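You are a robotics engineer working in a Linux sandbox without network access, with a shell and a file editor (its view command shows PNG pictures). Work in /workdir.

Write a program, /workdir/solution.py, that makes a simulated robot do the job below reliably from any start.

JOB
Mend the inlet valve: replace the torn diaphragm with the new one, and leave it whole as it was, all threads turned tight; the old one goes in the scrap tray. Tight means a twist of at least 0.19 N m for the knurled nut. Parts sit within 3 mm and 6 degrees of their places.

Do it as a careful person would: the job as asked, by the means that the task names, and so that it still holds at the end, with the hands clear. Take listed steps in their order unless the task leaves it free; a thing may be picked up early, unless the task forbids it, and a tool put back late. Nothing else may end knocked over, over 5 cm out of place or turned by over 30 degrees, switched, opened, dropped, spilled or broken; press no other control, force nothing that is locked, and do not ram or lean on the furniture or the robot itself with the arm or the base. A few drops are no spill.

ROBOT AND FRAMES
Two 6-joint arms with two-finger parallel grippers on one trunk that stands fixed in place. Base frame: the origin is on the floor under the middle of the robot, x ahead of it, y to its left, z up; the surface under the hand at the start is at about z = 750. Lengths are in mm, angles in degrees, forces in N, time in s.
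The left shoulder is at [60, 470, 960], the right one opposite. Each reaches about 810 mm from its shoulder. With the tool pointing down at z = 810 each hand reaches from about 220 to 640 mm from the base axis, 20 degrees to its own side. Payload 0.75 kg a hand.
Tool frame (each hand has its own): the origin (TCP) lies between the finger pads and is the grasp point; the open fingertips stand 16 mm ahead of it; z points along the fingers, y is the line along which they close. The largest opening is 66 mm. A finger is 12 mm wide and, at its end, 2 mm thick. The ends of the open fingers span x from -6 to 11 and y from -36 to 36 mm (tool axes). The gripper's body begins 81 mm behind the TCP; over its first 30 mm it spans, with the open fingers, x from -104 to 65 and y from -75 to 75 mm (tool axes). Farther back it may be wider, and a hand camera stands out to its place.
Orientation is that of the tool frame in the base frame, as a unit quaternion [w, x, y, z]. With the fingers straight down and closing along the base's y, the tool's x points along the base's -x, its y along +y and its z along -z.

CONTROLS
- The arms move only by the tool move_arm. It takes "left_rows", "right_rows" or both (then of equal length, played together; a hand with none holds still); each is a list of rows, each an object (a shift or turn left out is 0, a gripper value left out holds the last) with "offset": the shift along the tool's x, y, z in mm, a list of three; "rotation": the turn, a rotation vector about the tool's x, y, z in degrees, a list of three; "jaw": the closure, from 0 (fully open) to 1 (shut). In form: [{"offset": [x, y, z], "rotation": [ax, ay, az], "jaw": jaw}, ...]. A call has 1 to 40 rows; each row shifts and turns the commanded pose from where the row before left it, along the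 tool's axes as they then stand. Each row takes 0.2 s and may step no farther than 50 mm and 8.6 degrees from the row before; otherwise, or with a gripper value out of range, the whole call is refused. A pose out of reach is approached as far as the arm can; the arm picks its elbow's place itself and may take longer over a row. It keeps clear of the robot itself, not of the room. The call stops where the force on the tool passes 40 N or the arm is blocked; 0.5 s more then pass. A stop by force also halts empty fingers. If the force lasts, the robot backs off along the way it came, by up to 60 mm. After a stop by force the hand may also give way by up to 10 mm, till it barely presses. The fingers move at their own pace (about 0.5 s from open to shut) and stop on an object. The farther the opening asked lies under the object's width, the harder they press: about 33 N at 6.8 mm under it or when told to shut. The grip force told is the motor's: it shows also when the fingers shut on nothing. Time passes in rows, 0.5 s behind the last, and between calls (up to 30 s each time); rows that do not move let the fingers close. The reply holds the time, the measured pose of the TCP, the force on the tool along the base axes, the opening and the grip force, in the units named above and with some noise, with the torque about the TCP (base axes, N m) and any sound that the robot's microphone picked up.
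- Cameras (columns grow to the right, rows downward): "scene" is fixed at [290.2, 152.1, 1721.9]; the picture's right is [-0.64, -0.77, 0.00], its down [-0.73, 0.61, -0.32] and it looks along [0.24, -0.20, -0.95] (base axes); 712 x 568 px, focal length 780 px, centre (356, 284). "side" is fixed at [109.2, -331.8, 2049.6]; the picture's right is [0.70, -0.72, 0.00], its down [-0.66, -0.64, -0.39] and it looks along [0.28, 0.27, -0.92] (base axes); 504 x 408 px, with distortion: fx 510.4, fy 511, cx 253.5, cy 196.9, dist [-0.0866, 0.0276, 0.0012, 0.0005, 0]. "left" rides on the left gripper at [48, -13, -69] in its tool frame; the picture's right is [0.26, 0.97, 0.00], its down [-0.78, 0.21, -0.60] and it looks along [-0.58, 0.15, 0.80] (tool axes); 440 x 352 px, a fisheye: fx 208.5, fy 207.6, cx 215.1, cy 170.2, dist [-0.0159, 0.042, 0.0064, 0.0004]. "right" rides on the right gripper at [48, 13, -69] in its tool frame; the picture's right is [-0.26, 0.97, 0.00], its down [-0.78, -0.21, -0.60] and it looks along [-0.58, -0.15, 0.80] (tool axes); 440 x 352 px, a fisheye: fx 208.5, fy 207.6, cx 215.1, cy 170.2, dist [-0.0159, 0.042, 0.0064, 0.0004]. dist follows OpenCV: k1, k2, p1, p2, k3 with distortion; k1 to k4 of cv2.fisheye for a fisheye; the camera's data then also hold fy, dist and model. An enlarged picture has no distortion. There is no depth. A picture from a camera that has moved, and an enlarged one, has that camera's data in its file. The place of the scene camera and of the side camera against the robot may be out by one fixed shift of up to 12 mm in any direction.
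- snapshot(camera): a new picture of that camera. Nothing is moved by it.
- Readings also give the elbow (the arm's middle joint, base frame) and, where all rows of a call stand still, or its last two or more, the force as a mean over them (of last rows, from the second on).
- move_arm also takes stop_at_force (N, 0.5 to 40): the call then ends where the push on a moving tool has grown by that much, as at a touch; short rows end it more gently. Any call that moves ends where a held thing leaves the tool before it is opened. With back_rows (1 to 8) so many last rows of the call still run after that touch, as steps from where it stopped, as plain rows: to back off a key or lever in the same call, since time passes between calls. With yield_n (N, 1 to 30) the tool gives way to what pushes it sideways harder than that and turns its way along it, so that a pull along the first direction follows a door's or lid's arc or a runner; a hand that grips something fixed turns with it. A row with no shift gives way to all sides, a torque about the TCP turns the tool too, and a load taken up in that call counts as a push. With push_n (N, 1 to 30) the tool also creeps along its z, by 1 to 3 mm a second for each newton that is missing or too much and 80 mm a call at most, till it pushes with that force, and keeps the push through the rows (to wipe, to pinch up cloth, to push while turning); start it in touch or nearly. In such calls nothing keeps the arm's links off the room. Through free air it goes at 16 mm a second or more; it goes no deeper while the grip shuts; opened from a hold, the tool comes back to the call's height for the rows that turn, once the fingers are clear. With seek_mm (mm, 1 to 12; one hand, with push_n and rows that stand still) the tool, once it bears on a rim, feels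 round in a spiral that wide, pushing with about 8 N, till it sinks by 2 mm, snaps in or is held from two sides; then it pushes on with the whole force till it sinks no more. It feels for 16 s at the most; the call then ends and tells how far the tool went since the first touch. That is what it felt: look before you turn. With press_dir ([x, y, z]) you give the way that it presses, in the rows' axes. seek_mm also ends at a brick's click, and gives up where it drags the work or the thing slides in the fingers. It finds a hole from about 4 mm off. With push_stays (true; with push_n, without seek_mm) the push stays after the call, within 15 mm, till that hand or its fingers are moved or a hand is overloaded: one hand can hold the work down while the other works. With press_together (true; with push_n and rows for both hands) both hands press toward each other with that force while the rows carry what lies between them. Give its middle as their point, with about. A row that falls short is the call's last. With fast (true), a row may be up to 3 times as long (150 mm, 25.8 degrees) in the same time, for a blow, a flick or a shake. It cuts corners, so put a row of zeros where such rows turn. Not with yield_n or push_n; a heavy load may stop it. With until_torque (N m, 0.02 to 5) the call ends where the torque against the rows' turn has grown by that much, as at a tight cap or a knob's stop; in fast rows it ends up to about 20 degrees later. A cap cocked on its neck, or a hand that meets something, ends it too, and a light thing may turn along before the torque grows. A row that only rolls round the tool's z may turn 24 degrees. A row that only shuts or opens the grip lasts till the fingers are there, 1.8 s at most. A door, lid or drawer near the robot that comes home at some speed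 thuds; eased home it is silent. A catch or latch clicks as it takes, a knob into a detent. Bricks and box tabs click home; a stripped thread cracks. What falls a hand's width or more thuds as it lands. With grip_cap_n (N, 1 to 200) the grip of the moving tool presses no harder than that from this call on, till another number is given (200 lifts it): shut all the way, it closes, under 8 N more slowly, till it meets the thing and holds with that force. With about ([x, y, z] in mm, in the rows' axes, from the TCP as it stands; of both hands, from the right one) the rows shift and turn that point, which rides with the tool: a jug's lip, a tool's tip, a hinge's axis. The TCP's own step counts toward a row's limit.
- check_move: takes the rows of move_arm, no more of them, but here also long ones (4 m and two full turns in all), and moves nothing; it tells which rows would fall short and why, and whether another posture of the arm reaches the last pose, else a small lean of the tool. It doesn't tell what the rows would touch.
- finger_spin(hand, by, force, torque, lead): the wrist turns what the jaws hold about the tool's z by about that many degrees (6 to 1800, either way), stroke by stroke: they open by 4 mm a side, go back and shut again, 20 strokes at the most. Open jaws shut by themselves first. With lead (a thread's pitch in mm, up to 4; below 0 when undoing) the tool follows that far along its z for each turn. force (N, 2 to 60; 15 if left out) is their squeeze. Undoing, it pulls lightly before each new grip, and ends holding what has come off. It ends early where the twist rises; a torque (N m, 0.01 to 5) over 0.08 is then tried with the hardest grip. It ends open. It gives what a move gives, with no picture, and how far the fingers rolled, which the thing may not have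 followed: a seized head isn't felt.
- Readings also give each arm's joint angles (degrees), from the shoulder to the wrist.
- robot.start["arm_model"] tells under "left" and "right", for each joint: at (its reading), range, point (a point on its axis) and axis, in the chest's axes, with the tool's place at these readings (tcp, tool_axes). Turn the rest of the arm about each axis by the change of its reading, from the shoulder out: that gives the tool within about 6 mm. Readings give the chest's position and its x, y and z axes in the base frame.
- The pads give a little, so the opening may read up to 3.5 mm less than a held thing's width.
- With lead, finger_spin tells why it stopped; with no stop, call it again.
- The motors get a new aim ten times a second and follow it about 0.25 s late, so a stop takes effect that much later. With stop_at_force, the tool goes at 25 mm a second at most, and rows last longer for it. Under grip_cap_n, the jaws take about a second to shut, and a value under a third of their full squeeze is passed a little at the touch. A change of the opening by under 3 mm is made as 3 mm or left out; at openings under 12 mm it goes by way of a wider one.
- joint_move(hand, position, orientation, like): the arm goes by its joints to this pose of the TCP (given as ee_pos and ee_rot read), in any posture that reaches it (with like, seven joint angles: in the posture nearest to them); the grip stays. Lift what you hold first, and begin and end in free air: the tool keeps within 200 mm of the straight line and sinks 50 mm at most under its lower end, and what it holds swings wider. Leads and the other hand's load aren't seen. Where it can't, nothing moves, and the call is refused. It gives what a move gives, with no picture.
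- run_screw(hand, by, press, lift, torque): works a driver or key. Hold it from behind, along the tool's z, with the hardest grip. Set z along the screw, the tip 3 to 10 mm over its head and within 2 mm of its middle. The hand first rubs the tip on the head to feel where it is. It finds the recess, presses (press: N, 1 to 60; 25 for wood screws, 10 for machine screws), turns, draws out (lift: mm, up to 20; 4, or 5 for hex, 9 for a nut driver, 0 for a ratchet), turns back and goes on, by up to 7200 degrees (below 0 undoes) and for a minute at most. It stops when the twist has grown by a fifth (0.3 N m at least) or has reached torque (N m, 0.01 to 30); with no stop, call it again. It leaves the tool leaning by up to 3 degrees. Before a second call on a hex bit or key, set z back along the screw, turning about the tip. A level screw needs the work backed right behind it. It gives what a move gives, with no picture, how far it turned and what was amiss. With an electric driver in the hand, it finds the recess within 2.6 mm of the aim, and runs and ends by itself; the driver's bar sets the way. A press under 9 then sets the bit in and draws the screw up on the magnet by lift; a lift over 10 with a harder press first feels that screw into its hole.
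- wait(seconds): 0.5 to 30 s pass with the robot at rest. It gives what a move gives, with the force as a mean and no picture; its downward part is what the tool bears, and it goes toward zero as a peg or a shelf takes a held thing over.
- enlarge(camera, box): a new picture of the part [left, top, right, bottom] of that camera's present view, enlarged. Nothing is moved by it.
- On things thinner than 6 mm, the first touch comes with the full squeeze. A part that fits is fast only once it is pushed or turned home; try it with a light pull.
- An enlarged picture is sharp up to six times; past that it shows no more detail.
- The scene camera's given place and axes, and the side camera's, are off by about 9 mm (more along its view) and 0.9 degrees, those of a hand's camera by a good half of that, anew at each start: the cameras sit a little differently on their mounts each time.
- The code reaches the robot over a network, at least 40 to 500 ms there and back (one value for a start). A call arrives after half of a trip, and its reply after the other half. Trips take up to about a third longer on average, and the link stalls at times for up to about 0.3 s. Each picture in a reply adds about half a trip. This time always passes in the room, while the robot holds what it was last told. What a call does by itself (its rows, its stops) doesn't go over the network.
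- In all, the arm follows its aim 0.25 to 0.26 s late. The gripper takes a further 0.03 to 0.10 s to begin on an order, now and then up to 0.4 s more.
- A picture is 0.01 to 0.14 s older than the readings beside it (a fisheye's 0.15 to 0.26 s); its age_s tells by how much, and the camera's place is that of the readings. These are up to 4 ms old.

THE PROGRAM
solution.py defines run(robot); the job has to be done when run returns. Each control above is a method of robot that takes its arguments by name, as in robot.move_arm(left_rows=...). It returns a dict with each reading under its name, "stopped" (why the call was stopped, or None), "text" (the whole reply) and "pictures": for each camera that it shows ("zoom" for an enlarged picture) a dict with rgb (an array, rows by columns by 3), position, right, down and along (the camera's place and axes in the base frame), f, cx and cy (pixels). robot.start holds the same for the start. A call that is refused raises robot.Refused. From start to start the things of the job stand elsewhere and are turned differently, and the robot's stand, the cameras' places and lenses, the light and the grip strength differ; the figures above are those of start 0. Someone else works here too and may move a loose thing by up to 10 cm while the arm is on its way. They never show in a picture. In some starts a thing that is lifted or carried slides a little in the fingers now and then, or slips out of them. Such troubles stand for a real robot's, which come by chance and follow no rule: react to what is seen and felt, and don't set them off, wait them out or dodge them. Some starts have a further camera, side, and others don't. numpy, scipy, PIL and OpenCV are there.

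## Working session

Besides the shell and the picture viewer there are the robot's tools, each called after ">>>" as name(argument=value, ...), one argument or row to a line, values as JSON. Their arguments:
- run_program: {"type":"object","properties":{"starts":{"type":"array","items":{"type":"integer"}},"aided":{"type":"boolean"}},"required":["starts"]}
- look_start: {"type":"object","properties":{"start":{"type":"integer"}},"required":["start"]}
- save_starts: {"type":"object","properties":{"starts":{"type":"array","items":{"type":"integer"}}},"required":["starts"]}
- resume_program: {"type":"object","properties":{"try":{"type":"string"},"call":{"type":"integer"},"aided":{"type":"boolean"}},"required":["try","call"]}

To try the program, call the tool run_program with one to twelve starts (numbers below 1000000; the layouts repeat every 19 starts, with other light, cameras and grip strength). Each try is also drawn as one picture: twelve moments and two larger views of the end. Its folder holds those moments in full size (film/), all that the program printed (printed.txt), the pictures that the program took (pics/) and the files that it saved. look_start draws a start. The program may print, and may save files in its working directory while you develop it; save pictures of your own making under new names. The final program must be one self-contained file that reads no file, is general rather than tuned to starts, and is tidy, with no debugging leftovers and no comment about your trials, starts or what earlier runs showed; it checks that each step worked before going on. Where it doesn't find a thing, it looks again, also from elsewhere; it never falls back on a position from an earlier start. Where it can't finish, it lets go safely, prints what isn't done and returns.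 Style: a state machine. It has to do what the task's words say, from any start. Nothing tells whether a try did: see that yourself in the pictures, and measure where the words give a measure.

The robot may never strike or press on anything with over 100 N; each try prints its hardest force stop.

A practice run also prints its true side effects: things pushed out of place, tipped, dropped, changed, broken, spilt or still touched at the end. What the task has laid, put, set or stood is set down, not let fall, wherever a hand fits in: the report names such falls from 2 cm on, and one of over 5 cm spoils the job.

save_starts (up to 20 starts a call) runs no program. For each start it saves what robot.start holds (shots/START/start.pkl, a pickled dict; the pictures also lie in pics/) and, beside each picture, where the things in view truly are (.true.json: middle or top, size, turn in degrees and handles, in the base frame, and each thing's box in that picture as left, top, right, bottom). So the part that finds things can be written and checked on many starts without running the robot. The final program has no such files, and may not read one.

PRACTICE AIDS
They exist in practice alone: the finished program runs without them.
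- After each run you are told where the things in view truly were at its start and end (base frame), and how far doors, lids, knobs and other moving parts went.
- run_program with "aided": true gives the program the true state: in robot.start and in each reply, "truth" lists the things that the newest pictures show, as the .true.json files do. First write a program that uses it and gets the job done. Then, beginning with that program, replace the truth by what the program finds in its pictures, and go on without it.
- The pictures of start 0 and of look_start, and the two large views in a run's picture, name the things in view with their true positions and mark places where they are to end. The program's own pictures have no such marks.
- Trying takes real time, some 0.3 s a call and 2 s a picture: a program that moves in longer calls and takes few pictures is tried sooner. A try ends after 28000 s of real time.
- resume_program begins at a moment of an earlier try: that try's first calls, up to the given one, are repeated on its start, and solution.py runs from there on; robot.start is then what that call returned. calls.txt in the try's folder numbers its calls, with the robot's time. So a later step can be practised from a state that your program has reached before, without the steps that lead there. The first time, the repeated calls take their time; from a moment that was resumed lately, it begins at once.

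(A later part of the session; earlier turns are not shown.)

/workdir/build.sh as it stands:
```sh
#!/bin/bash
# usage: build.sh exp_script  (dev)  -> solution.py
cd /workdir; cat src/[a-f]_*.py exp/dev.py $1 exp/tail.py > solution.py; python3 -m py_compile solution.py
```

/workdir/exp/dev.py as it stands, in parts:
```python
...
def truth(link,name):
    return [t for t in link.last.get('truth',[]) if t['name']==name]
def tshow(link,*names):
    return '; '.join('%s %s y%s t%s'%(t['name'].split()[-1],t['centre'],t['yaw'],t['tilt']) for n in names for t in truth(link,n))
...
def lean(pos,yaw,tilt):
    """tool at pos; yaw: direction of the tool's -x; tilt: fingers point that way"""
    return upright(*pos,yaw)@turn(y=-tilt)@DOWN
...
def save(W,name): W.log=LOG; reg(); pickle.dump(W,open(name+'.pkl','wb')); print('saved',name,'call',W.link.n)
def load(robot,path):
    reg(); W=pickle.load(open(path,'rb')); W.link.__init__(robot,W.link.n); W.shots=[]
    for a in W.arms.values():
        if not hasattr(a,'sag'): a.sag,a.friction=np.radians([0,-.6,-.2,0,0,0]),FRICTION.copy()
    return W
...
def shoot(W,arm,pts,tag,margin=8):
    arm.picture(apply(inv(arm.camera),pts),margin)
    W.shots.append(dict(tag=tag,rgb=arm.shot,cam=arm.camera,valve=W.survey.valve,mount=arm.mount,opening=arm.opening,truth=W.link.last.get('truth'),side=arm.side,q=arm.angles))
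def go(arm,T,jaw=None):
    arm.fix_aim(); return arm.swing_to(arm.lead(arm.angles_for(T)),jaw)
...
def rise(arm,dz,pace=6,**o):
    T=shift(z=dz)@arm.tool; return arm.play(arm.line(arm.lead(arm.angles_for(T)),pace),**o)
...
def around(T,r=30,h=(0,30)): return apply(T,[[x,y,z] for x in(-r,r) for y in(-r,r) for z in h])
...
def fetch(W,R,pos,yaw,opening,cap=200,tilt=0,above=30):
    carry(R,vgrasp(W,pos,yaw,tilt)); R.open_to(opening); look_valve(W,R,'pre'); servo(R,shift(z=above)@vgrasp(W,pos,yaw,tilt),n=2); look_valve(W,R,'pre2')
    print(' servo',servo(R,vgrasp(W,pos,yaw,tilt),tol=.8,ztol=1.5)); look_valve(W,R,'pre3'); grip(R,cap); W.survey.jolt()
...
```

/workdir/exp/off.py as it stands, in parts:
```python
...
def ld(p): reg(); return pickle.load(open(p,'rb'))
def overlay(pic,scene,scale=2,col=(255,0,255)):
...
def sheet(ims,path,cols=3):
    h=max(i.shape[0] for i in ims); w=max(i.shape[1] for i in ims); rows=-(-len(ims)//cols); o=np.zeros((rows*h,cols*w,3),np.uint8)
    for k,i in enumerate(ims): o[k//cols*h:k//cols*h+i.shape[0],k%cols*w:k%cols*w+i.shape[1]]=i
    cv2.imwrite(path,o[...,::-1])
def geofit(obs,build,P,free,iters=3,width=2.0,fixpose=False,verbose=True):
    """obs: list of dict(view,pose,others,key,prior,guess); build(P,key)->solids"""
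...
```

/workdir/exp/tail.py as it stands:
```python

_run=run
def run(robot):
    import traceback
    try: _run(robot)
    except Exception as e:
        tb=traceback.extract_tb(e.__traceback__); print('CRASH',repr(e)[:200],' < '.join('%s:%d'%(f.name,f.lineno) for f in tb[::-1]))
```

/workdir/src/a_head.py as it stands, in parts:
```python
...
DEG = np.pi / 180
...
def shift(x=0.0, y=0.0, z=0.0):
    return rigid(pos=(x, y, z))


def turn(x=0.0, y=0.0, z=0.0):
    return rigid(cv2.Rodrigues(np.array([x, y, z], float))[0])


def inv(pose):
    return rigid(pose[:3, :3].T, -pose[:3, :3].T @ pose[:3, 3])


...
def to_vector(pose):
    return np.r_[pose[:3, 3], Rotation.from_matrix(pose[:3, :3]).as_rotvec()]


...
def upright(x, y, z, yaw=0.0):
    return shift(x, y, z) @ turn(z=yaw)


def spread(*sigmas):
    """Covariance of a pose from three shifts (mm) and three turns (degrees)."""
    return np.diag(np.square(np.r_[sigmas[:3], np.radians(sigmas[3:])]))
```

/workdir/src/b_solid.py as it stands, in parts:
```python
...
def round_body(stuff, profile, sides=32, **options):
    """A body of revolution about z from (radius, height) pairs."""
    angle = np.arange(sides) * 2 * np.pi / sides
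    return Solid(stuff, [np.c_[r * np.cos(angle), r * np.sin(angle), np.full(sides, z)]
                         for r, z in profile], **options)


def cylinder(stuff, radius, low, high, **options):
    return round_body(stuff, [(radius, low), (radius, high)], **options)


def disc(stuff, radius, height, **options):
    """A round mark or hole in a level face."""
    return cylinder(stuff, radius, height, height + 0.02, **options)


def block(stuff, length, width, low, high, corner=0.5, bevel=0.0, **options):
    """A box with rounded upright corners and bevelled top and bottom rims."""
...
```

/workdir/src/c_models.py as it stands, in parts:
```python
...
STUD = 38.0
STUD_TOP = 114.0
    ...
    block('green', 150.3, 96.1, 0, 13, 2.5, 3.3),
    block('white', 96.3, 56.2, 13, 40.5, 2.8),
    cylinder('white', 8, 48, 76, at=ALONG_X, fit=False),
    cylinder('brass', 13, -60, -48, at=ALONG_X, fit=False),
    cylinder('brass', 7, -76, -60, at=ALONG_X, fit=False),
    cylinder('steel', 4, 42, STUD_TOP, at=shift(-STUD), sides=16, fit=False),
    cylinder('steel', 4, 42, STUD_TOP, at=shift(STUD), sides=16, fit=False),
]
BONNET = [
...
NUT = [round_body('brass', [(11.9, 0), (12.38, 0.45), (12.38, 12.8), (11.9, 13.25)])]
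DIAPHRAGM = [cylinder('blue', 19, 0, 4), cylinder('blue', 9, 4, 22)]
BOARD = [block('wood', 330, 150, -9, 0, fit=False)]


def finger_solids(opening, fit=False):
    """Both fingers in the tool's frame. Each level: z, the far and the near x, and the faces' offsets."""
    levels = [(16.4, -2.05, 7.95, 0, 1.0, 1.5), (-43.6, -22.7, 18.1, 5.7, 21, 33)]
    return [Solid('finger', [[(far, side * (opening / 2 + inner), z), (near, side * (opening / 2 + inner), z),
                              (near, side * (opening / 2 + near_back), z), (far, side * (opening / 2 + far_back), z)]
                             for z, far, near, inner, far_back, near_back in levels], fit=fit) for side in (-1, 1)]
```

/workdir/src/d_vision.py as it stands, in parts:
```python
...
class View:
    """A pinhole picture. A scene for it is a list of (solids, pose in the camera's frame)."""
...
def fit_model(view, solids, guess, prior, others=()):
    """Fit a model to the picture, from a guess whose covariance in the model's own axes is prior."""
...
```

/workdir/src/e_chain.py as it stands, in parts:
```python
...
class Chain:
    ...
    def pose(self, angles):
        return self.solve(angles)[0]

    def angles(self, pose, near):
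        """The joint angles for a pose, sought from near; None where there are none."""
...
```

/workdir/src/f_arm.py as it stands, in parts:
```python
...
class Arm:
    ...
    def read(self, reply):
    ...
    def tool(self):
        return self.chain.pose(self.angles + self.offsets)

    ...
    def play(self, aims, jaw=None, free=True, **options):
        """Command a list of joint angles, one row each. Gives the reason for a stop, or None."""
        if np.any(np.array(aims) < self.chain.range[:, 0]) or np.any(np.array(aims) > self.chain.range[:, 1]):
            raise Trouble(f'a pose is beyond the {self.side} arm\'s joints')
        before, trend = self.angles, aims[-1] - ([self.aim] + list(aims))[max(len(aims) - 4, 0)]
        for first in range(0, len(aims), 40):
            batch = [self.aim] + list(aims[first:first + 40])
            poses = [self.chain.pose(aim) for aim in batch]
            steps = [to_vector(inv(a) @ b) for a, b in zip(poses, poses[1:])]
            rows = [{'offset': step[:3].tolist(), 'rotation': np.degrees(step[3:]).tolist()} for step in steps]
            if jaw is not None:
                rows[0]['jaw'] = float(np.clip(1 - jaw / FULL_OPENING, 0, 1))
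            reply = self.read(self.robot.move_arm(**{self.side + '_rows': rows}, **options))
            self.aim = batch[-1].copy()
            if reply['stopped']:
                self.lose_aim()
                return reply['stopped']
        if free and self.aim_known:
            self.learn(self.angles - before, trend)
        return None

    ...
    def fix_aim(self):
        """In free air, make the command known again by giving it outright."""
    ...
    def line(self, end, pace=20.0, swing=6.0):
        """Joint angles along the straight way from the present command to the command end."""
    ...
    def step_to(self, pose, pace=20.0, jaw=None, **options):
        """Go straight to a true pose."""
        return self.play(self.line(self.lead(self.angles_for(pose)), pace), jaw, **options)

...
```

View /tmp/o.png

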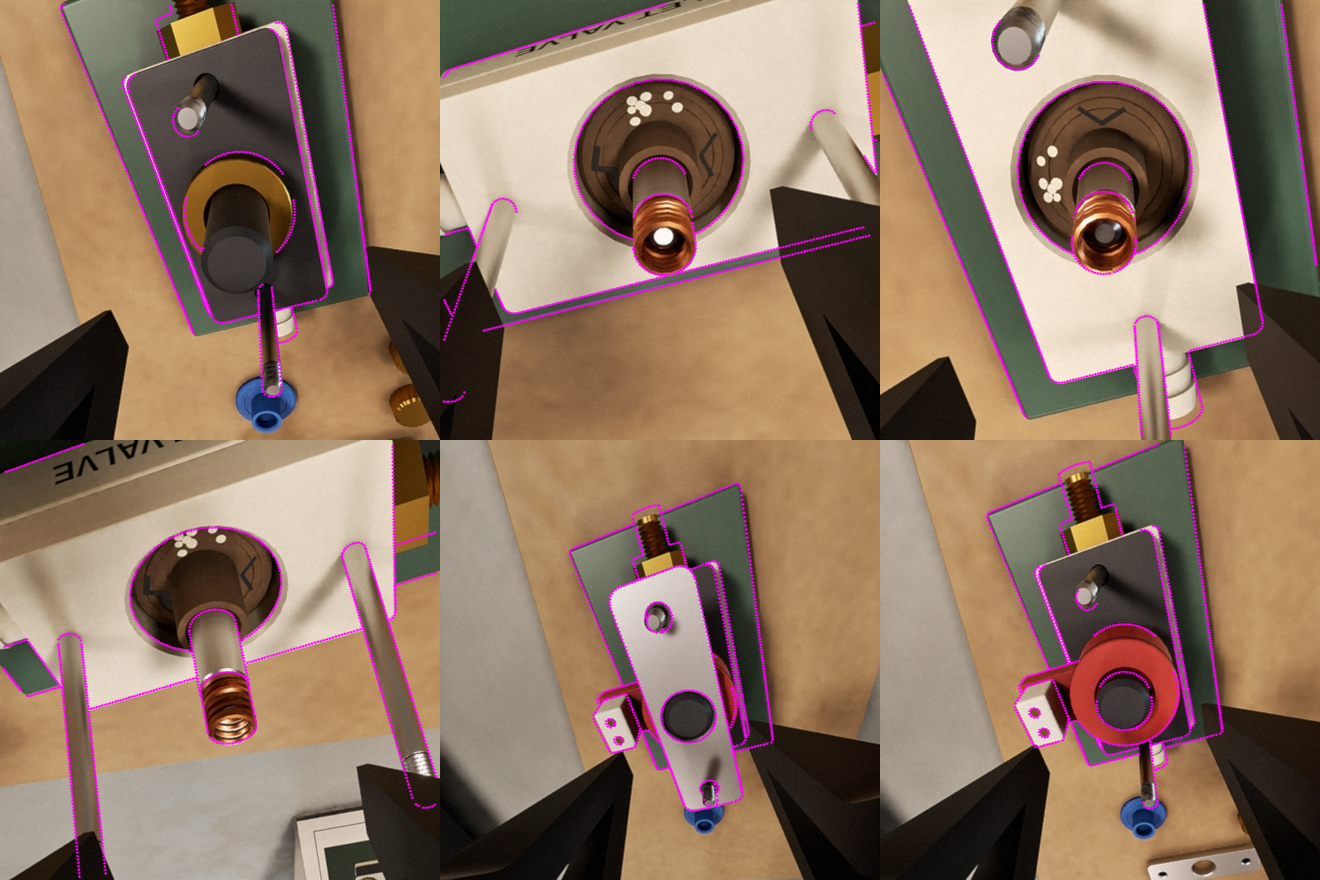

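```bash
cd /workdir
python3 - <<'E'
p='src/c_models.py'; s=open(p).read()
s=s.replace('''    block('white', 96.3, 56.2, 13, 40.5, 2.8),''','''    block('white', 96.4, 56.5, 33, 40.8, 2.8),
    block('white', 96, 56, 13, 33, 2.8, fit=False),''')
s=s.replace('''    cylinder('steel', 4, 42, STUD_TOP, at=shift(-STUD), sides=16, fit=False),
    cylinder('steel', 4, 42, STUD_TOP, at=shift(STUD), sides=16, fit=False),
]''','''] + [round_body('steel', [(3, 42), (3, STUD_TOP - 1.2), (2, STUD_TOP)], at=shift(x), sides=16, fit=False)
     for x in (-STUD, STUD)]
RECESS = [disc('brown', 19.55, 40.8)]
PLUNGER = [cylinder('steel', 6, 0, 26.5), cylinder('copper', 5.85, 26.5, 38.5)]''')
s=s.replace("cylinder('brass', 7, -76, -60","cylinder('brass', 6, -72, -60")
open(p,'w').write(s)
E
cat > exp/e7.py <<'E'

def run(robot):
    W=load(robot,'/workdir/runs/014_start4/end.pkl'); L,R=W.arms['left'],W.arms['right']
    try:
        W.on={'rec':(RECESS,shift()),'pl':(PLUNGER,shift(z=44))}
        for yaw,tilt,back,up in((0,0,20,50),(-70,0,0,45),(50,15,30,45),(0,30,40,35)):
            T=upright(408,-235,759); go(R,lean(T[:3,3]+[-back,0,150],yaw*DEG,tilt*DEG)); go(R,lean(T[:3,3]+[-back,0,22+up],yaw*DEG,tilt*DEG)); shoot(W,R,around(T,24,(0,22)),'dia'); rise(R,70,20)
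        W.loud=1
        fetch(W,R,(0,0,71.5),0,26,above=40); shoot(W,R,around(R.tool,14,(-14,28)),'gripped'); rise(R,60,pace=4); print('lifted',R.opening,R.force); del W.on['pl']; shoot(W,R,around(R.tool,14,(-14,28)),'plunger in hand'); print(tshow(W.link,'plunger','return spring','torn diaphragm'))
        shoot(W,R,around(W.survey.valve,24,(30,52)),'old')
    finally:
        save(W,'end')
E
./build.sh exp/e7.py
```

```text
(no output)
```

>>> resume_program(
  try="014_start4",
  call=428,
  aided=true,
)

```text
start 4: the program ran to its end; ended at 639 s after 31 calls; force stops 0; side effects: inlet spring is still touched; picture: runs/017_start4/film.png
truly, at the start (base frame, mm): inlet valve body middle [428.0, -96.0, 816.0], turned -89.0 degrees; new diaphragm middle [411.0, -233.0, 770.0], turned -100.0 degrees; valve bonnet middle [428.0, -96.0, 832.0], turned -89.0 degrees; spacer ring middle [428.0, -96.0, 819.0], turned -89.0 degrees; solenoid coil middle [416.0, -96.0, 839.0], turned -89.0 degrees; yoke plate middle [428.0, -96.0, 857.0], turned -89.0 degrees; coil plug middle [393.0, -97.0, 842.0], turned -89.0 degrees; knurled nut middle [427.0, -58.0, 869.0], turned -89.0 degrees; knurled nut middle [429.0, -134.0, 869.0], turned -89.0 degrees; inlet scrap top [435.0, 186.0, 763.0], turned -100.0 degrees; scrap tray middle [435.0, 186.0, 770.0], turned -100.0 degrees; inlet valve parts board middle [456.0, -36.0, 754.0], turned -100.0 degrees
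truly, at the end (base frame, mm): inlet valve body middle [426.0, -95.0, 816.0], turned -87.0 degrees; new diaphragm middle [372.0, -205.0, 770.0], turned -94.0 degrees; plunger middle [427.0, -95.0, 819.0], turned -94.0 degrees; return spring middle [425.0, -96.0, 878.0], turned -94.0 degrees; valve bonnet middle [287.0, -228.0, 787.0], turned -88.0 degrees; spacer ring middle [289.0, -229.0, 775.0], turned -88.0 degrees; solenoid coil middle [382.0, -323.0, 778.0], turned -44.0 degrees; yoke plate middle [453.0, -304.0, 763.0], turned 1.0 degrees; coil plug middle [366.0, -340.0, 778.0], turned -44.0 degrees; knurled nut middle [499.0, -253.0, 766.0], turned -13.0 degrees; knurled nut middle [501.0, -211.0, 766.0], turned 29.0 degrees; torn diaphragm middle [427.0, -95.0, 800.0], turned -93.0 degrees; inlet scrap top [435.0, 186.0, 763.0], turned -100.0 degrees; inlet valve parts board middle [456.0, -36.0, 754.0], turned -100.0 degrees; scrap tray middle [435.0, 186.0, 770.0], turned -100.0 degrees; inlet valve leaflet middle [758.0, 107.0, 883.0], turned -96.0 degrees
look pre share 0.82 n 378 miss [-0.05 -0.18 -1.32  0.1  -0.11 -0.07]
look pre2 share 0.86 n 319 miss [ 0.11 -0.45 -0.73  0.01 -0.02 -0.02]
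 servo [ 0.15  0.44 -0.65  0.15  0.34  0.29]
look pre3 share 0.88 n 238 miss [ 0.13 -0.16 -0.82  0.04 -0.07  0.  ]
 grip 10.4 33.1
lifted 10.9 [ 3.4  3.9 -7.1]
plunger [427.0, -95.0, 819.0] y-94.0 t0; spring [425.0, -96.0, 878.0] y-94.0 t5; diaphragm [427.0, -95.0, 800.0] y-93.0 t0
saved end call 459
```

```bash
cd /workdir && cat > /tmp/a.py <<'E'
exec(open('/workdir/exp/off.py').read())
W=ld('runs/017_start4/end.pkl')
for s in W.shots: print(s['tag'],[t['centre'] for t in s['truth'] if t['name']=='new diaphragm'],(s['cam']@inv(s['mount']))[:3,3])
ss=[s for s in W.shots if 'pose' not in s]
sheet([s['rgb']['rgb'] for s in [ss[i] for i in (0,1,3,4,5,6)]],'/tmp/o.png')
E
python3 /tmp/a.py
```

```text
dia [[411.0, -233.0, 770.0]] [ 387.6  -233.84  834.44]
dia [[407.0, -230.0, 770.0]] [ 409.23 -232.68  827.24]
dia [[372.0, -205.0, 770.0]] [ 375.22 -236.77  826.45]
dia [[372.0, -205.0, 770.0]] [ 364.36 -234.24  814.83]
pre [[372.0, -205.0, 770.0]] [ 426.04 -100.46  928.71]
pre2 [[372.0, -205.0, 770.0]] [ 424.64 -100.77  870.74]
pre3 [[372.0, -205.0, 770.0]] [423.92 -99.66 833.47]
gripped [[372.0, -205.0, 770.0]] [ 423.36 -100.44  832.28]
plunger in hand [[372.0, -205.0, 770.0]] [ 422.18 -101.27  887.02]
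old [[372.0, -205.0, 770.0]] [ 422.26 -101.28  887.42]
```

View /tmp/o.png

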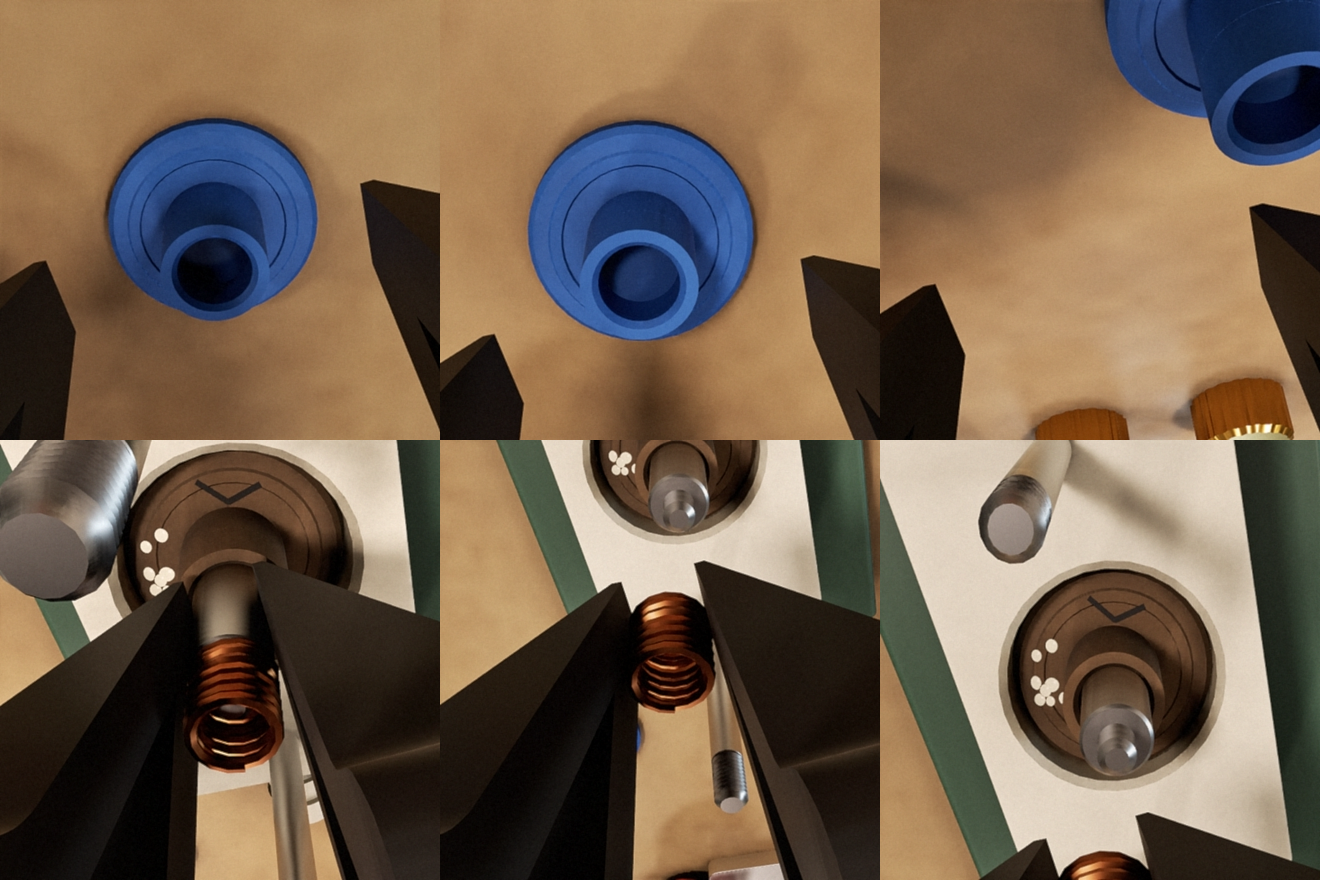

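```bash
cd /workdir && cat > exp/e7.py <<'E'

def run(robot):
    W=load(robot,'/workdir/runs/014_start4/end.pkl'); L,R=W.arms['left'],W.arms['right']
    try:
        W.on={'rec':(RECESS,shift()),'pl':(PLUNGER,shift(z=44))}
        fetch(W,R,(0,0,70.5),0,26,above=40); save(W,'grip'); z0=R.tool[2,3]; T=R.tool
        for k in range(1,12):
            R.step_to(shift(z=[0,2,4,6,8,10,13,16,20,30,45,60][k])@T,pace=3); shoot(W,R,around(R.tool,14,(-14,28)),'lift'); print('%.1f'%(R.tool[2,3]-z0),R.opening,R.force,[(t['centre'][2],t['tilt']) for n in('plunger','return spring','torn diaphragm') for t in truth(W.link,n)])
    finally:
        save(W,'end')
E
./build.sh exp/e7.py
```

```text
(no output)
```

>>> resume_program(
  try="014_start4",
  call=428,
  aided=true,
)

```text
start 4: the program ran to its end; ended at 622 s after 32 calls; force stops 0; side effects: inlet plunger is still touched; inlet spring is still touched; picture: runs/018_start4/film.png
truly, at the start (base frame, mm): inlet valve body middle [428.0, -96.0, 816.0], turned -89.0 degrees; new diaphragm middle [411.0, -233.0, 770.0], turned -100.0 degrees; valve bonnet middle [428.0, -96.0, 832.0], turned -89.0 degrees; spacer ring middle [428.0, -96.0, 819.0], turned -89.0 degrees; solenoid coil middle [416.0, -96.0, 839.0], turned -89.0 degrees; yoke plate middle [428.0, -96.0, 857.0], turned -89.0 degrees; coil plug middle [393.0, -97.0, 842.0], turned -89.0 degrees; knurled nut middle [427.0, -58.0, 869.0], turned -89.0 degrees; knurled nut middle [429.0, -134.0, 869.0], turned -89.0 degrees; inlet scrap top [435.0, 186.0, 763.0], turned -100.0 degrees; scrap tray middle [435.0, 186.0, 770.0], turned -100.0 degrees; inlet valve parts board middle [456.0, -36.0, 754.0], turned -100.0 degrees
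truly, at the end (base frame, mm): inlet valve body middle [426.0, -95.0, 816.0], turned -87.0 degrees; new diaphragm middle [411.0, -233.0, 770.0], turned -100.0 degrees; plunger middle [427.0, -95.0, 879.0], turned -87.0 degrees; return spring middle [427.0, -95.0, 895.0], turned -87.0 degrees; valve bonnet middle [287.0, -228.0, 787.0], turned -88.0 degrees; spacer ring middle [289.0, -229.0, 775.0], turned -88.0 degrees; solenoid coil middle [382.0, -323.0, 778.0], turned -44.0 degrees; yoke plate middle [453.0, -304.0, 763.0], turned 1.0 degrees; coil plug middle [366.0, -340.0, 778.0], turned -44.0 degrees; knurled nut middle [499.0, -253.0, 766.0], turned -13.0 degrees; knurled nut middle [501.0, -211.0, 766.0], turned 29.0 degrees; torn diaphragm middle [427.0, -95.0, 800.0], turned -87.0 degrees; inlet scrap top [435.0, 186.0, 763.0], turned -100.0 degrees; inlet valve parts board middle [456.0, -36.0, 754.0], turned -100.0 degrees; scrap tray middle [435.0, 186.0, 770.0], turned -100.0 degrees; inlet valve leaflet middle [758.0, 107.0, 883.0], turned -96.0 degrees
 servo [-0.74  0.29 -1.07 -0.09  0.34 -0.01]
 grip 10.4 32.6
saved grip call 438
0.2 10.4 [-2.3 -0.4 -3.2] [(819.0, 1), (835.0, 1), (800.0, 0)]
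0.9 10.4 [ 6.7  7.  -5.3] [(820.0, 1), (836.0, 1), (800.0, 0)]
4.8 10.4 [ 9.6 10.5 -4.9] [(824.0, 0), (840.0, 0), (800.0, 0)]
7.9 10.4 [12.5 13.7 -4.2] [(827.0, 0), (843.0, 0), (800.0, 0)]
8.5 10.4 [ 3.1  4.3 -7.2] [(828.0, 1), (844.0, 1), (800.0, 0)]
12.7 10.4 [ 1.9  2.6 -6.8] [(832.0, 1), (848.0, 1), (800.0, 0)]
18.0 10.4 [12.3 13.2 -4.4] [(837.0, 0), (853.0, 0), (800.0, 0)]
20.2 10.4 [12.8 13.8 -4.9] [(839.0, 0), (855.0, 0), (800.0, 0)]
26.4 10.4 [ 1.5  2.6 -7.6] [(846.0, 1), (862.0, 1), (800.0, 0)]
44.1 10.4 [ 2.3  1.6 -5.9] [(863.0, 1), (879.0, 1), (800.0, 0)]
60.3 10.4 [ 4.   5.1 -6.8] [(879.0, 0), (895.0, 0), (800.0, 0)]
saved end call 460
```

```bash
cd /workdir
cat > exp/g5.py <<'E'
exec(open('/workdir/exp/off.py').read())
W=ld('runs/017_start4/end.pkl')
P=dict(r=19.,h=3.5,rb=9.2,rs=6.6,z=22.,lo=1.)
def build(P,key): return [cylinder('blue',P['r'],P['lo'],P['h']),cylinder('blue',P['rb'],P['h'],P['z'],creases=True),disc('black',P['rs'],P['z'])]
obs=[]
for s,c in zip([s for s in W.shots if s['tag']=='dia'],((408,-235),(404,-232))):
    p=inv(s['cam'])@upright(*c,760.3); oth=[(finger_solids(s['opening']),inv(s['mount'])),(BOARD,p)]; v=View(s['rgb'])
    f=fit_model(v,build(P,0),p,spread(4,4,1,.5,.5,.1),oth); print(f.share,(s['cam']@f.pose)[:3,3])
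    obs.append(dict(view=v,pic=s['rgb'],pose=f.pose,guess=f.pose,prior=spread(1,1,1,.3,.3,.1),key=0,others=oth))
geofit(obs,build,P,['h','rb','rs','z','lo'],iters=3,width=4);geofit(obs,build,P,['h','rb','rs','z','lo'],iters=3,width=2)
print([(s['cam']@o['pose'])[:3,3] for s,o in zip(W.shots,obs)])
ims=[overlay(o['pic'],[(build(P,0),o['pose'])],1) for o in obs]
W=ld('runs/018_start4/end.pkl'); s=W.shots[-1]; v=View(s['rgb']); oth=[(finger_solids(s['opening']),inv(s['mount']))]
g=inv(s['mount'])@shift(z=26.5)@turn(x=np.pi); f=fit_model(v,PLUNGER,g,spread(1.5,.5,1.5,1,3,.1),oth); print(f.share,f.count,to_vector(s['mount']@f.pose@turn(x=np.pi))/U,np.sqrt(np.diag(np.linalg.inv(f.info+np.linalg.inv(spread(1.5,.5,1.5,1,3,.1)))))/U)
sheet(ims+[overlay(s['rgb'],[(PLUNGER,f.pose)]+oth,1)],'/tmp/o.png')
E
python3 exp/g5.py
```

```text
0.6656050955414012 [ 406.71 -238.47  760.91]
0.6289855072463768 [ 407.   -237.57  761.16]
med res 0.36 h=3.44(0.45) rb=9.04(0.03) rs=6.50(0.05) z=20.79(0.46) lo=-0.32(0.50)
med res 0.33 h=3.18(0.45) rb=9.04(0.03) rs=6.50(0.06) z=20.61(0.46) lo=-0.49(0.51)
[array([ 407.18, -238.55,  760.85]), array([ 407.02, -237.9 ,  761.13])]
0.7142857142857143 70 [-0.67 -0.36 27.13 -0.09 -1.66  0.  ] [0.23 0.18 0.52 0.32 0.43 0.1 ]
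```

View /tmp/o.png

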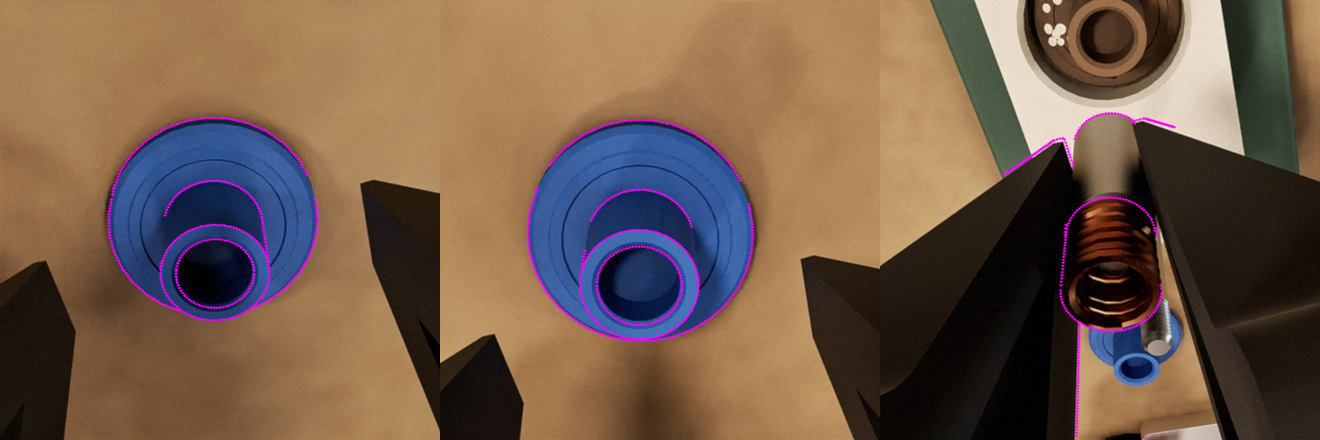

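```bash
cd /workdir && python3 - <<'E'
p='src/c_models.py'; s=open(p).read()
s=s.replace("DIAPHRAGM = [cylinder('blue', 19, 0, 4), cylinder('blue', 9, 4, 22)]\n","")
s=s.replace("\n\ndef finger_solids",'''

def diaphragm_solids(stuff):
    return [cylinder(stuff, 19, 0.5, 4), cylinder(stuff, 9, 4, 21.6, creases=True), disc('black', 6.5, 21.6)]


def finger_solids''')
open(p,'w').write(s)
E
cat > exp/e8.py <<'E'

def run(robot):
    W=load(robot,'/workdir/runs/018_start4/end.pkl'); L,R=W.arms['left'],W.arms['right']
    rng=np.random.default_rng(1); W.fr=[]
    try:
        go(R,lean((410,-200,930),0,0)); base=R.angles.copy()
        for k in range(240):
            mode=k//80
            d=rng.uniform(-1,1,6)*np.radians([.25,.5,.45,.5,.5,.5]); d=np.where(np.abs(R.angles+d-base)>np.radians([.4,.8,.8,.8,.8,.8]),-d,d)
            on=rng.random(6)<.6; fr=np.radians([.14,.75,.25,.19,.13,.18]); sag=np.radians([0,-1.3,-.35,0,0,0])
            aim=np.where(on,R.angles+d+sag+np.sign(d)*fr,R.aim); q0,a0=R.angles,R.aim
            if mode==0: path=[aim]
            elif mode==1: path=[aim+on*np.sign(d)*fr*.8,aim,aim]
            else: path=[aim-on*np.sign(d)*(2*fr+np.radians(.25)),aim-on*np.sign(d)*(2*fr+np.radians(.25)),aim,aim]
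            R.play(path,free=False); W.fr.append((mode,on,d,q0,a0,R.angles,R.aim))
    finally:
        save(W,'end')
E
./build.sh exp/e8.py
```

```text
(no output)
```

>>> resume_program(
  try="018_start4",
  call=460,
  aided=true,
)

```text
start 4: the program ran to its end; ended at 838 s after 193 calls; force stops 0; side effects: inlet plunger is still touched; picture: runs/019_start4/film.png
truly, at the start (base frame, mm): inlet valve body middle [428.0, -96.0, 816.0], turned -89.0 degrees; new diaphragm middle [411.0, -233.0, 770.0], turned -100.0 degrees; valve bonnet middle [428.0, -96.0, 832.0], turned -89.0 degrees; spacer ring middle [428.0, -96.0, 819.0], turned -89.0 degrees; solenoid coil middle [416.0, -96.0, 839.0], turned -89.0 degrees; yoke plate middle [428.0, -96.0, 857.0], turned -89.0 degrees; coil plug middle [393.0, -97.0, 842.0], turned -89.0 degrees; knurled nut middle [427.0, -58.0, 869.0], turned -89.0 degrees; knurled nut middle [429.0, -134.0, 869.0], turned -89.0 degrees; inlet scrap top [435.0, 186.0, 763.0], turned -100.0 degrees; scrap tray middle [435.0, 186.0, 770.0], turned -100.0 degrees; inlet valve parts board middle [456.0, -36.0, 754.0], turned -100.0 degrees
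truly, at the end (base frame, mm): inlet valve body middle [426.0, -95.0, 816.0], turned -87.0 degrees; new diaphragm middle [411.0, -233.0, 770.0], turned -100.0 degrees; plunger middle [141.0, -459.0, 1065.0], turned -13.0 degrees; return spring middle [154.0, -459.0, 1075.0], turned -4.0 degrees; valve bonnet middle [287.0, -228.0, 787.0], turned -88.0 degrees; spacer ring middle [289.0, -229.0, 775.0], turned -88.0 degrees; solenoid coil middle [382.0, -323.0, 778.0], turned -44.0 degrees; yoke plate middle [453.0, -304.0, 763.0], turned 1.0 degrees; coil plug middle [366.0, -340.0, 778.0], turned -44.0 degrees; knurled nut middle [499.0, -253.0, 766.0], turned -13.0 degrees; knurled nut middle [501.0, -211.0, 766.0], turned 29.0 degrees; torn diaphragm middle [427.0, -95.0, 800.0], turned -87.0 degrees; inlet scrap top [435.0, 186.0, 763.0], turned -100.0 degrees; scrap tray middle [435.0, 186.0, 770.0], turned -100.0 degrees; green shorts middle [702.0, 478.0, 781.0], its own corners (two of the hem, then the upper outer ends) [[743.0, 525.0, 751.0], [636.0, 505.0, 751.0], [624.0, 494.0, 784.0], [699.0, 584.0, 752.0]], the middle of its top edge [622.0, 444.0, 807.0], 22% lying open
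saved end call 653
CRASH Trouble("a pose is beyond the right arm's joints") play:533 < _logged:753 < run:865 < run:872
```

```bash
cd /workdir && cat > /tmp/a.py <<'E'
exec(open('/workdir/exp/off.py').read())
W=ld('runs/019_start4/end.pkl')
F=W.fr
for k in range(0,len(F),16): print(k,F[k][0],F[k][5]/DEG,(F[k][6]-F[k][5])/DEG)
for mode in(0,1,2):
  for j in range(6):
    r=np.array([(f[2][j],f[5][j]-f[3][j],f[6][j]-f[5][j]) for f in F if f[0]==mode and f[1][j]])/DEG
    o=np.array([f[5][j]-f[3][j] for f in F if f[0]==mode and not f[1][j]])/DEG
    s=np.sign(r[:,0]); mv=r[:,1]*s>0.04
    up,dn=r[mv&(s>0),2],r[mv&(s<0),2]
    print(mode,j,'moved %d/%d'%(mv.sum(),len(r)),'up %.2f±%.2f dn %.2f±%.2f'%(up.mean(),up.std(),dn.mean(),dn.std()),'smallest',np.sort(np.abs(r[mv,1]))[:4],'idle drift sd %.3f max %.2f'%(o.std(),np.abs(o).max()))
E
python3 /tmp/a.py 2>&1 | grep -v Warn
```

```text
  print(mode,j,'moved %d/%d'%(mv.sum(),len(r)),'up %.2f±%.2f dn %.2f±%.2f'%(up.mean(),up.std(),dn.mean(),dn.std()),'smallest',np.sort(np.abs(r[mv,1]))[:4],'idle drift sd %.3f max %.2f'%(o.std(),np.abs(o).max()))
  ret = ret.dtype.type(ret / rcount)
  ret = _var(a, axis=axis, dtype=dtype, out=out, ddof=ddof,
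  arrmean = um.true_divide(arrmean, div, out=arrmean,
  ret = ret.dtype.type(ret / rcount)
0 0 [38.48 19.12 88.22  0.67 68.79 40.98] [ 0.48 -0.05 -0.32 -0.11 -0.81  0.56]
16 0 [35.69 18.21 85.67  1.12 74.96 37.4 ] [ 0.24 -0.28  0.32  0.02 -0.9   0.56]
32 0 [31.38 18.48 82.    2.19 84.02 31.16] [ 0.43 -0.28  0.01 -0.39 -0.49  0.64]
48 0 [25.87 15.78 76.6   4.3  89.91 26.4 ] [ 0.6  -1.89  0.3  -0.23 -1.18  0.7 ]
64 0 [19.12 13.22 70.21  7.12 95.8  23.82] [ 0.69 -2.17  0.62 -0.34 -0.82  0.72]
80 1 [ 14.32  11.58  55.13  10.37 103.52  20.58] [ 0.69 -1.72  0.95 -0.45 -0.96  0.52]
96 1 [  9.79  18.47  35.1   15.38 117.32  17.8 ] [ 0.74 -2.18  2.77 -0.65 -1.69 -0.03]
112 1 [  8.22  24.37  33.01  20.1  121.92  18.29] [ 0.45 -0.01 -4.93  0.04 -0.31  0.32]
128 1 [  4.33  14.56  84.51  15.21 124.03  10.13] [ 0.2  -0.3  -3.84  0.91  0.15  0.36]
144 1 [  0.53   6.09 128.01   9.5  124.19   3.11] [-0.37 -0.45 -3.92  0.19 -0.5   0.74]
160 2 [  1.31  -0.78 136.59   8.2  124.45   3.86] [ 0.11  0.04  0.24  0.26  0.31 -0.59]
176 2 [  1.42 -10.75 130.79   4.48 124.92  11.98] [ 0.01  0.35  0.5   0.22 -0.36 -0.87]
0 0 moved 22/51 up nan±nan dn 0.47±0.12 smallest [0.52 0.52 0.64 0.64] idle drift sd 0.071 max 0.24
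0 1 moved 17/45 up -0.37±0.14 dn -1.89±0.20 smallest [0.04 0.09 0.11 0.13] idle drift sd 0.087 max 0.43
0 2 moved 26/50 up 0.07±0.03 dn 0.19±0.37 smallest [0.07 0.08 0.4  0.48] idle drift sd 0.120 max 0.47
0 3 moved 30/47 up -0.12±0.13 dn -0.40±0.14 smallest [0.04 0.05 0.05 0.07] idle drift sd 0.112 max 0.36
0 4 moved 21/50 up -0.64±0.21 dn nan±nan smallest [0.59 0.6  0.6  0.65] idle drift sd 0.199 max 0.58
0 5 moved 20/44 up 0.58±0.00 dn 0.44±0.13 smallest [0.05 0.45 0.51 0.65] idle drift sd 0.113 max 0.38
1 0 moved 18/44 up -0.31±0.01 dn 0.41±0.30 smallest [0.09 0.16 0.43 0.5 ] idle drift sd 0.071 max 0.22
1 1 moved 31/46 up -1.18±0.79 dn -0.70±0.75 smallest [0.05 0.06 0.07 0.09] idle drift sd 0.316 max 1.39
1 2 moved 24/52 up -3.91±1.51 dn 1.16±1.15 smallest [0.2  0.77 0.8  0.81] idle drift sd 0.898 max 4.55
1 3 moved 35/46 up -0.14±0.32 dn 0.37±0.48 smallest [0.04 0.07 0.08 0.1 ] idle drift sd 0.167 max 0.48
1 4 moved 17/52 up -0.46±0.88 dn -0.28±0.17 smallest [0.06 0.07 0.08 0.08] idle drift sd 0.259 max 0.78
1 5 moved 37/50 up -0.04±0.45 dn 0.33±0.35 smallest [0.05 0.06 0.11 0.15] idle drift sd 0.140 max 0.40
2 0 moved 13/22 up 0.01±0.08 dn 0.06±0.15 smallest [0.08 0.1  0.14 0.15] idle drift sd 0.157 max 0.35
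2 1 moved 10/23 up nan±nan dn -0.76±0.21 smallest [1.2  1.39 1.47 1.49] idle drift sd 0.213 max 0.42
2 2 moved 10/20 up nan±nan dn -0.02±0.15 smallest [0.31 0.6  0.75 0.77] idle drift sd 0.088 max 0.22
2 3 moved 14/20 up 0.33±0.13 dn 0.12±0.11 smallest [0.09 0.09 0.15 0.17] idle drift sd 0.095 max 0.33
2 4 moved 3/21 up 0.29±0.09 dn -0.46±0.00 smallest [0.08 0.08 0.14] idle drift sd 0.041 max 0.10
2 5 moved 6/22 up -0.59±0.08 dn nan±nan smallest [0.71 0.83 0.96 0.98] idle drift sd 0.178 max 0.41
```

```bash
cd /workdir && cat > /tmp/a.py <<'E'
exec(open('/workdir/exp/off.py').read())
for r,sl in(('014',slice(-3,None)),('018',slice(0,3)),('018',slice(-3,None)),('019',slice(0,4))):
    W=ld(f'runs/{r}_start4/end.pkl')
    for side,q0,a0,q,a,F,M,n,known,t in W.log[sl]: print(r,t,n,'before',(a0-q0)/DEG,'after',(a-q)/DEG,F)
E
python3 /tmp/a.py; sed -n 458,463p runs/019_start4/calls.txt; tail -2 runs/018_start4/calls.txt
```

```text
014 584.0 15 before [ 0.57  0.19 -0.3  -0.47 -0.75  0.52] after [ 0.26 -0.21  0.1  -0.33 -0.77  0.85] [-11.5 -12.4  -1. ]
014 589.5 21 before [ 0.23 -0.2   0.08 -0.3  -0.65  0.78] after [ 0.51 -1.31  0.09 -0.53 -0.64  0.31] [10.2 11.3 -1.9]
014 592.3 9 before [ 0.53 -1.3   0.1  -0.58 -0.77  0.57] after [ 0.58 -0.9   0.11 -1.23 -0.33  1.48] [ 6.8 12.2 -3.4]
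018 594.0 3 before [ 0.61 -0.84  0.04 -1.23 -0.21  1.6 ] after [ 0.44 -0.97 -0.58 -0.96 -0.03  1.07] [ 1.4  2.  -7.2]
018 597.9 16 before [ 0.44 -0.97 -0.58 -0.96 -0.03  1.07] after [ 0.24  0.06 -0.33 -0.14 -0.43  0.85] [-10.9 -11.8  -2.5]
018 598.7 1 before [ 0.24  0.06 -0.33 -0.14 -0.43  0.85] after [ 0.25  0.   -0.3  -0.25 -0.44  0.61] [ -9.83 -10.77  -1.86]
018 617.5 4 before [ 0.27 -1.31 -0.39 -0.3  -0.05  0.66] after [ 0.31 -1.44 -0.92 -0.32 -0.16  0.79] [ 1.5  2.6 -7.6]
018 619.5 6 before [ 0.27 -1.44 -0.93 -0.3  -0.05  0.7 ] after [ 0.29 -2.02  0.14 -0.39 -0.95  0.77] [ 2.3  1.6 -5.9]
018 621.5 6 before [ 0.26 -2.01  0.12 -0.32 -0.86  0.75] after [ 0.25 -1.71 -0.37 -0.24 -0.45  0.5 ] [ 4.   5.1 -6.8]
019 625.1 14 before [ 0.24 -1.73 -0.37 -0.26 -0.35  0.46] after [ 0.46 -1.16  0.2  -0.26 -0.83  0.33] [11.5  9.3 -0.5]
019 626.0 1 before [ 0.46 -1.16  0.2  -0.26 -0.83  0.33] after [ 0.48 -0.05 -0.32 -0.11 -0.81  0.56] [-8.5 -5.9 -2.6]
019 626.8 1 before [ 0.48 -0.05 -0.32 -0.11 -0.81  0.56] after [ 0.41 -0.26 -0.1  -0.27 -0.63  0.65] [-5.6 -5.3 -2.4]
019 627.6 1 before [ 0.41 -0.26 -0.1  -0.27 -0.63  0.65] after [ 0.42 -0.29  0.04 -0.25 -0.83  0.75] [-8.7 -6.2 -2. ]
458 619.6 s enlarge
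459 621.5 s move_arm
460 621.6 s enlarge
461 625.1 s move_arm
462 626.0 s move_arm
463 626.8 s move_arm
459 621.5 s move_arm
460 621.6 s enlarge
```

```bash
cd /workdir && cat > /tmp/a.py <<'E'
exec(open('/workdir/exp/off.py').read())
rows=[]
for r in('010','012','013','014'):
    W=ld(f'runs/{r}_start4/end.pkl'); rows+=[(r,)+l for l in W.log]
for k in range(0,len(rows),10):
    L=np.array([(x[5]-x[4])/DEG for x in rows[k:k+10]]); print(rows[k][0],rows[k][-1],'mid',(L.max(0)+L.min(0))/2,'q6 %.0f'%(rows[k][4][5]/DEG))
E
python3 /tmp/a.py
```

```text
010 79.5 mid [-0.1  -1.33 -0.42 -0.05  0.03 -0.11] q6 47
010 109.2 mid [-0.02 -1.13 -0.42 -0.02  0.23 -0.02] q6 135
010 145.8 mid [-0.01 -1.21 -0.57 -0.06  0.19 -0.01] q6 135
010 164.6 mid [-0.01 -1.21 -0.4  -0.14  0.09  0.06] q6 135
010 200.4 mid [-0.05 -1.77 -0.22  0.17 -0.02  0.12] q6 135
010 217.6 mid [-0.05 -1.74 -0.3   0.03  0.17  0.05] q6 135
010 252.8 mid [-0.08 -1.03 -0.56  0.08  0.08 -0.19] q6 135
012 271.4 mid [-0.07 -0.9  -0.5   0.08  0.14  0.03] q6 0
012 287.9 mid [-0.16 -1.25 -0.63 -0.01  0.14  0.06] q6 35
012 308.8 mid [ 0.01 -1.25 -0.4  -0.03 -0.16 -0.02] q6 135
012 323.6 mid [ 0.   -1.22 -0.34  0.03  0.13  0.18] q6 135
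012 340.2 mid [ 0.12 -1.43 -0.51 -0.12 -0.05  0.23] q6 -135
012 357.6 mid [ 0.12 -1.57  0.08  0.03 -0.13  0.17] q6 135
012 372.3 mid [ 0.29 -1.38 -0.12  0.08 -0.11  0.16] q6 135
012 386.9 mid [ 0.43 -1.52 -0.27 -0.1  -0.11  0.28] q6 135
012 401.7 mid [ 0.25 -1.32 -0.37 -0.1   0.05  0.33] q6 135
013 428.0 mid [ 0.37 -1.37 -0.4  -0.25  0.07  0.69] q6 29
013 454.3 mid [ 0.37 -0.84 -0.38 -0.34 -0.12  0.51] q6 138
013 476.8 mid [ 0.37 -0.9  -0.69 -0.28  0.18  0.52] q6 26
014 503.2 mid [ 0.46 -0.2  -0.28 -0.45 -0.79  0.62] q6 93
014 524.4 mid [ 0.52 -0.47 -0.58 -0.5  -0.38  0.5 ] q6 29
014 550.6 mid [ 0.46 -0.73 -0.29 -0.44 -0.76  0.75] q6 138
014 568.7 mid [ 0.6   0.48 -0.11 -0.78 -1.33  0.97] q6 139
```

```bash
cd /workdir
python3 - <<'E'
p='src/f_arm.py'; s=open(p).read()
s=s.replace('''            rows = [{'offset': step[:3].tolist(), 'rotation': np.degrees(step[3:]).tolist()} for step in steps]
''','''            steps = [np.r_[np.zeros(5), b[5] - a[5]] if np.array_equal(a[:5], b[:5]) else step
                     for a, b, step in zip(batch, batch[1:], steps)]
            rows = [{'offset': step[:3].tolist(), 'rotation': np.degrees(step[3:]).tolist()} for step in steps]
''')
open(p,'w').write(s)
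E
python3 - <<'E'
p='/workdir/exp/e8.py'; s=open(p).read()
s=s.replace("base=R.angles.copy()","R.aim_known=False; t=R.reply['t']; R.fix_aim(); print('sync',R.reply['t']-t,(R.aim-R.angles)/DEG); base=R.angles.copy()")
s=s.replace("d=np.where(np.abs(R.angles+d-base)>np.radians([.4,.8,.8,.8,.8,.8]),-d,d)","d=np.where(np.abs(R.angles-base)>np.radians([.4,.8,.8,.8,.8,.8]),-np.abs(d)*np.sign(R.angles-base),d)")
s=s.replace("            mode=k//80","            mode=k//80\n            if np.abs(R.angles-base).max()>4*DEG: break")
open(p,'w').write(s)
E
./build.sh exp/e8.py
cat > /tmp/a.py <<'E'
exec(open('/workdir/exp/off.py').read())
W=ld(sorted(glob.glob('runs/*_start4/end.pkl'))[-1])
F=W.fr
import matplotlib
E
cat > /tmp/a.py <<'E'
exec(open('/workdir/exp/off.py').read())
W=ld(sorted(glob.glob('runs/*_start4/end.pkl'))[-1])
F=W.fr; ims=[]
for mode in(0,1,2):
  for j in range(6):
    im=np.full((220,220,3),255,np.uint8); P=lambda x,y:(int(110+x*180),int(110-y*130))
    cv2.line(im,P(-.6,-.6),P(.6,.6),(200,200,200)); cv2.line(im,P(-1,0),P(1,0),(200,200,200)); cv2.putText(im,'m%d j%d'%(mode,j),(3,14),0,.5,(0,0,0)); cv2.rectangle(im,(0,0),(219,219),(0,0,0))
    for f in F:
        if f[0]==mode: cv2.circle(im,P(f[2][j]/DEG*f[1][j],(f[5][j]-f[3][j])/DEG),2,(255,0,0) if f[1][j] else (0,0,255),-1)
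    ims.append(im)
sheet(ims,'/tmp/o.png',6)
E
```

```text
(no output)
```

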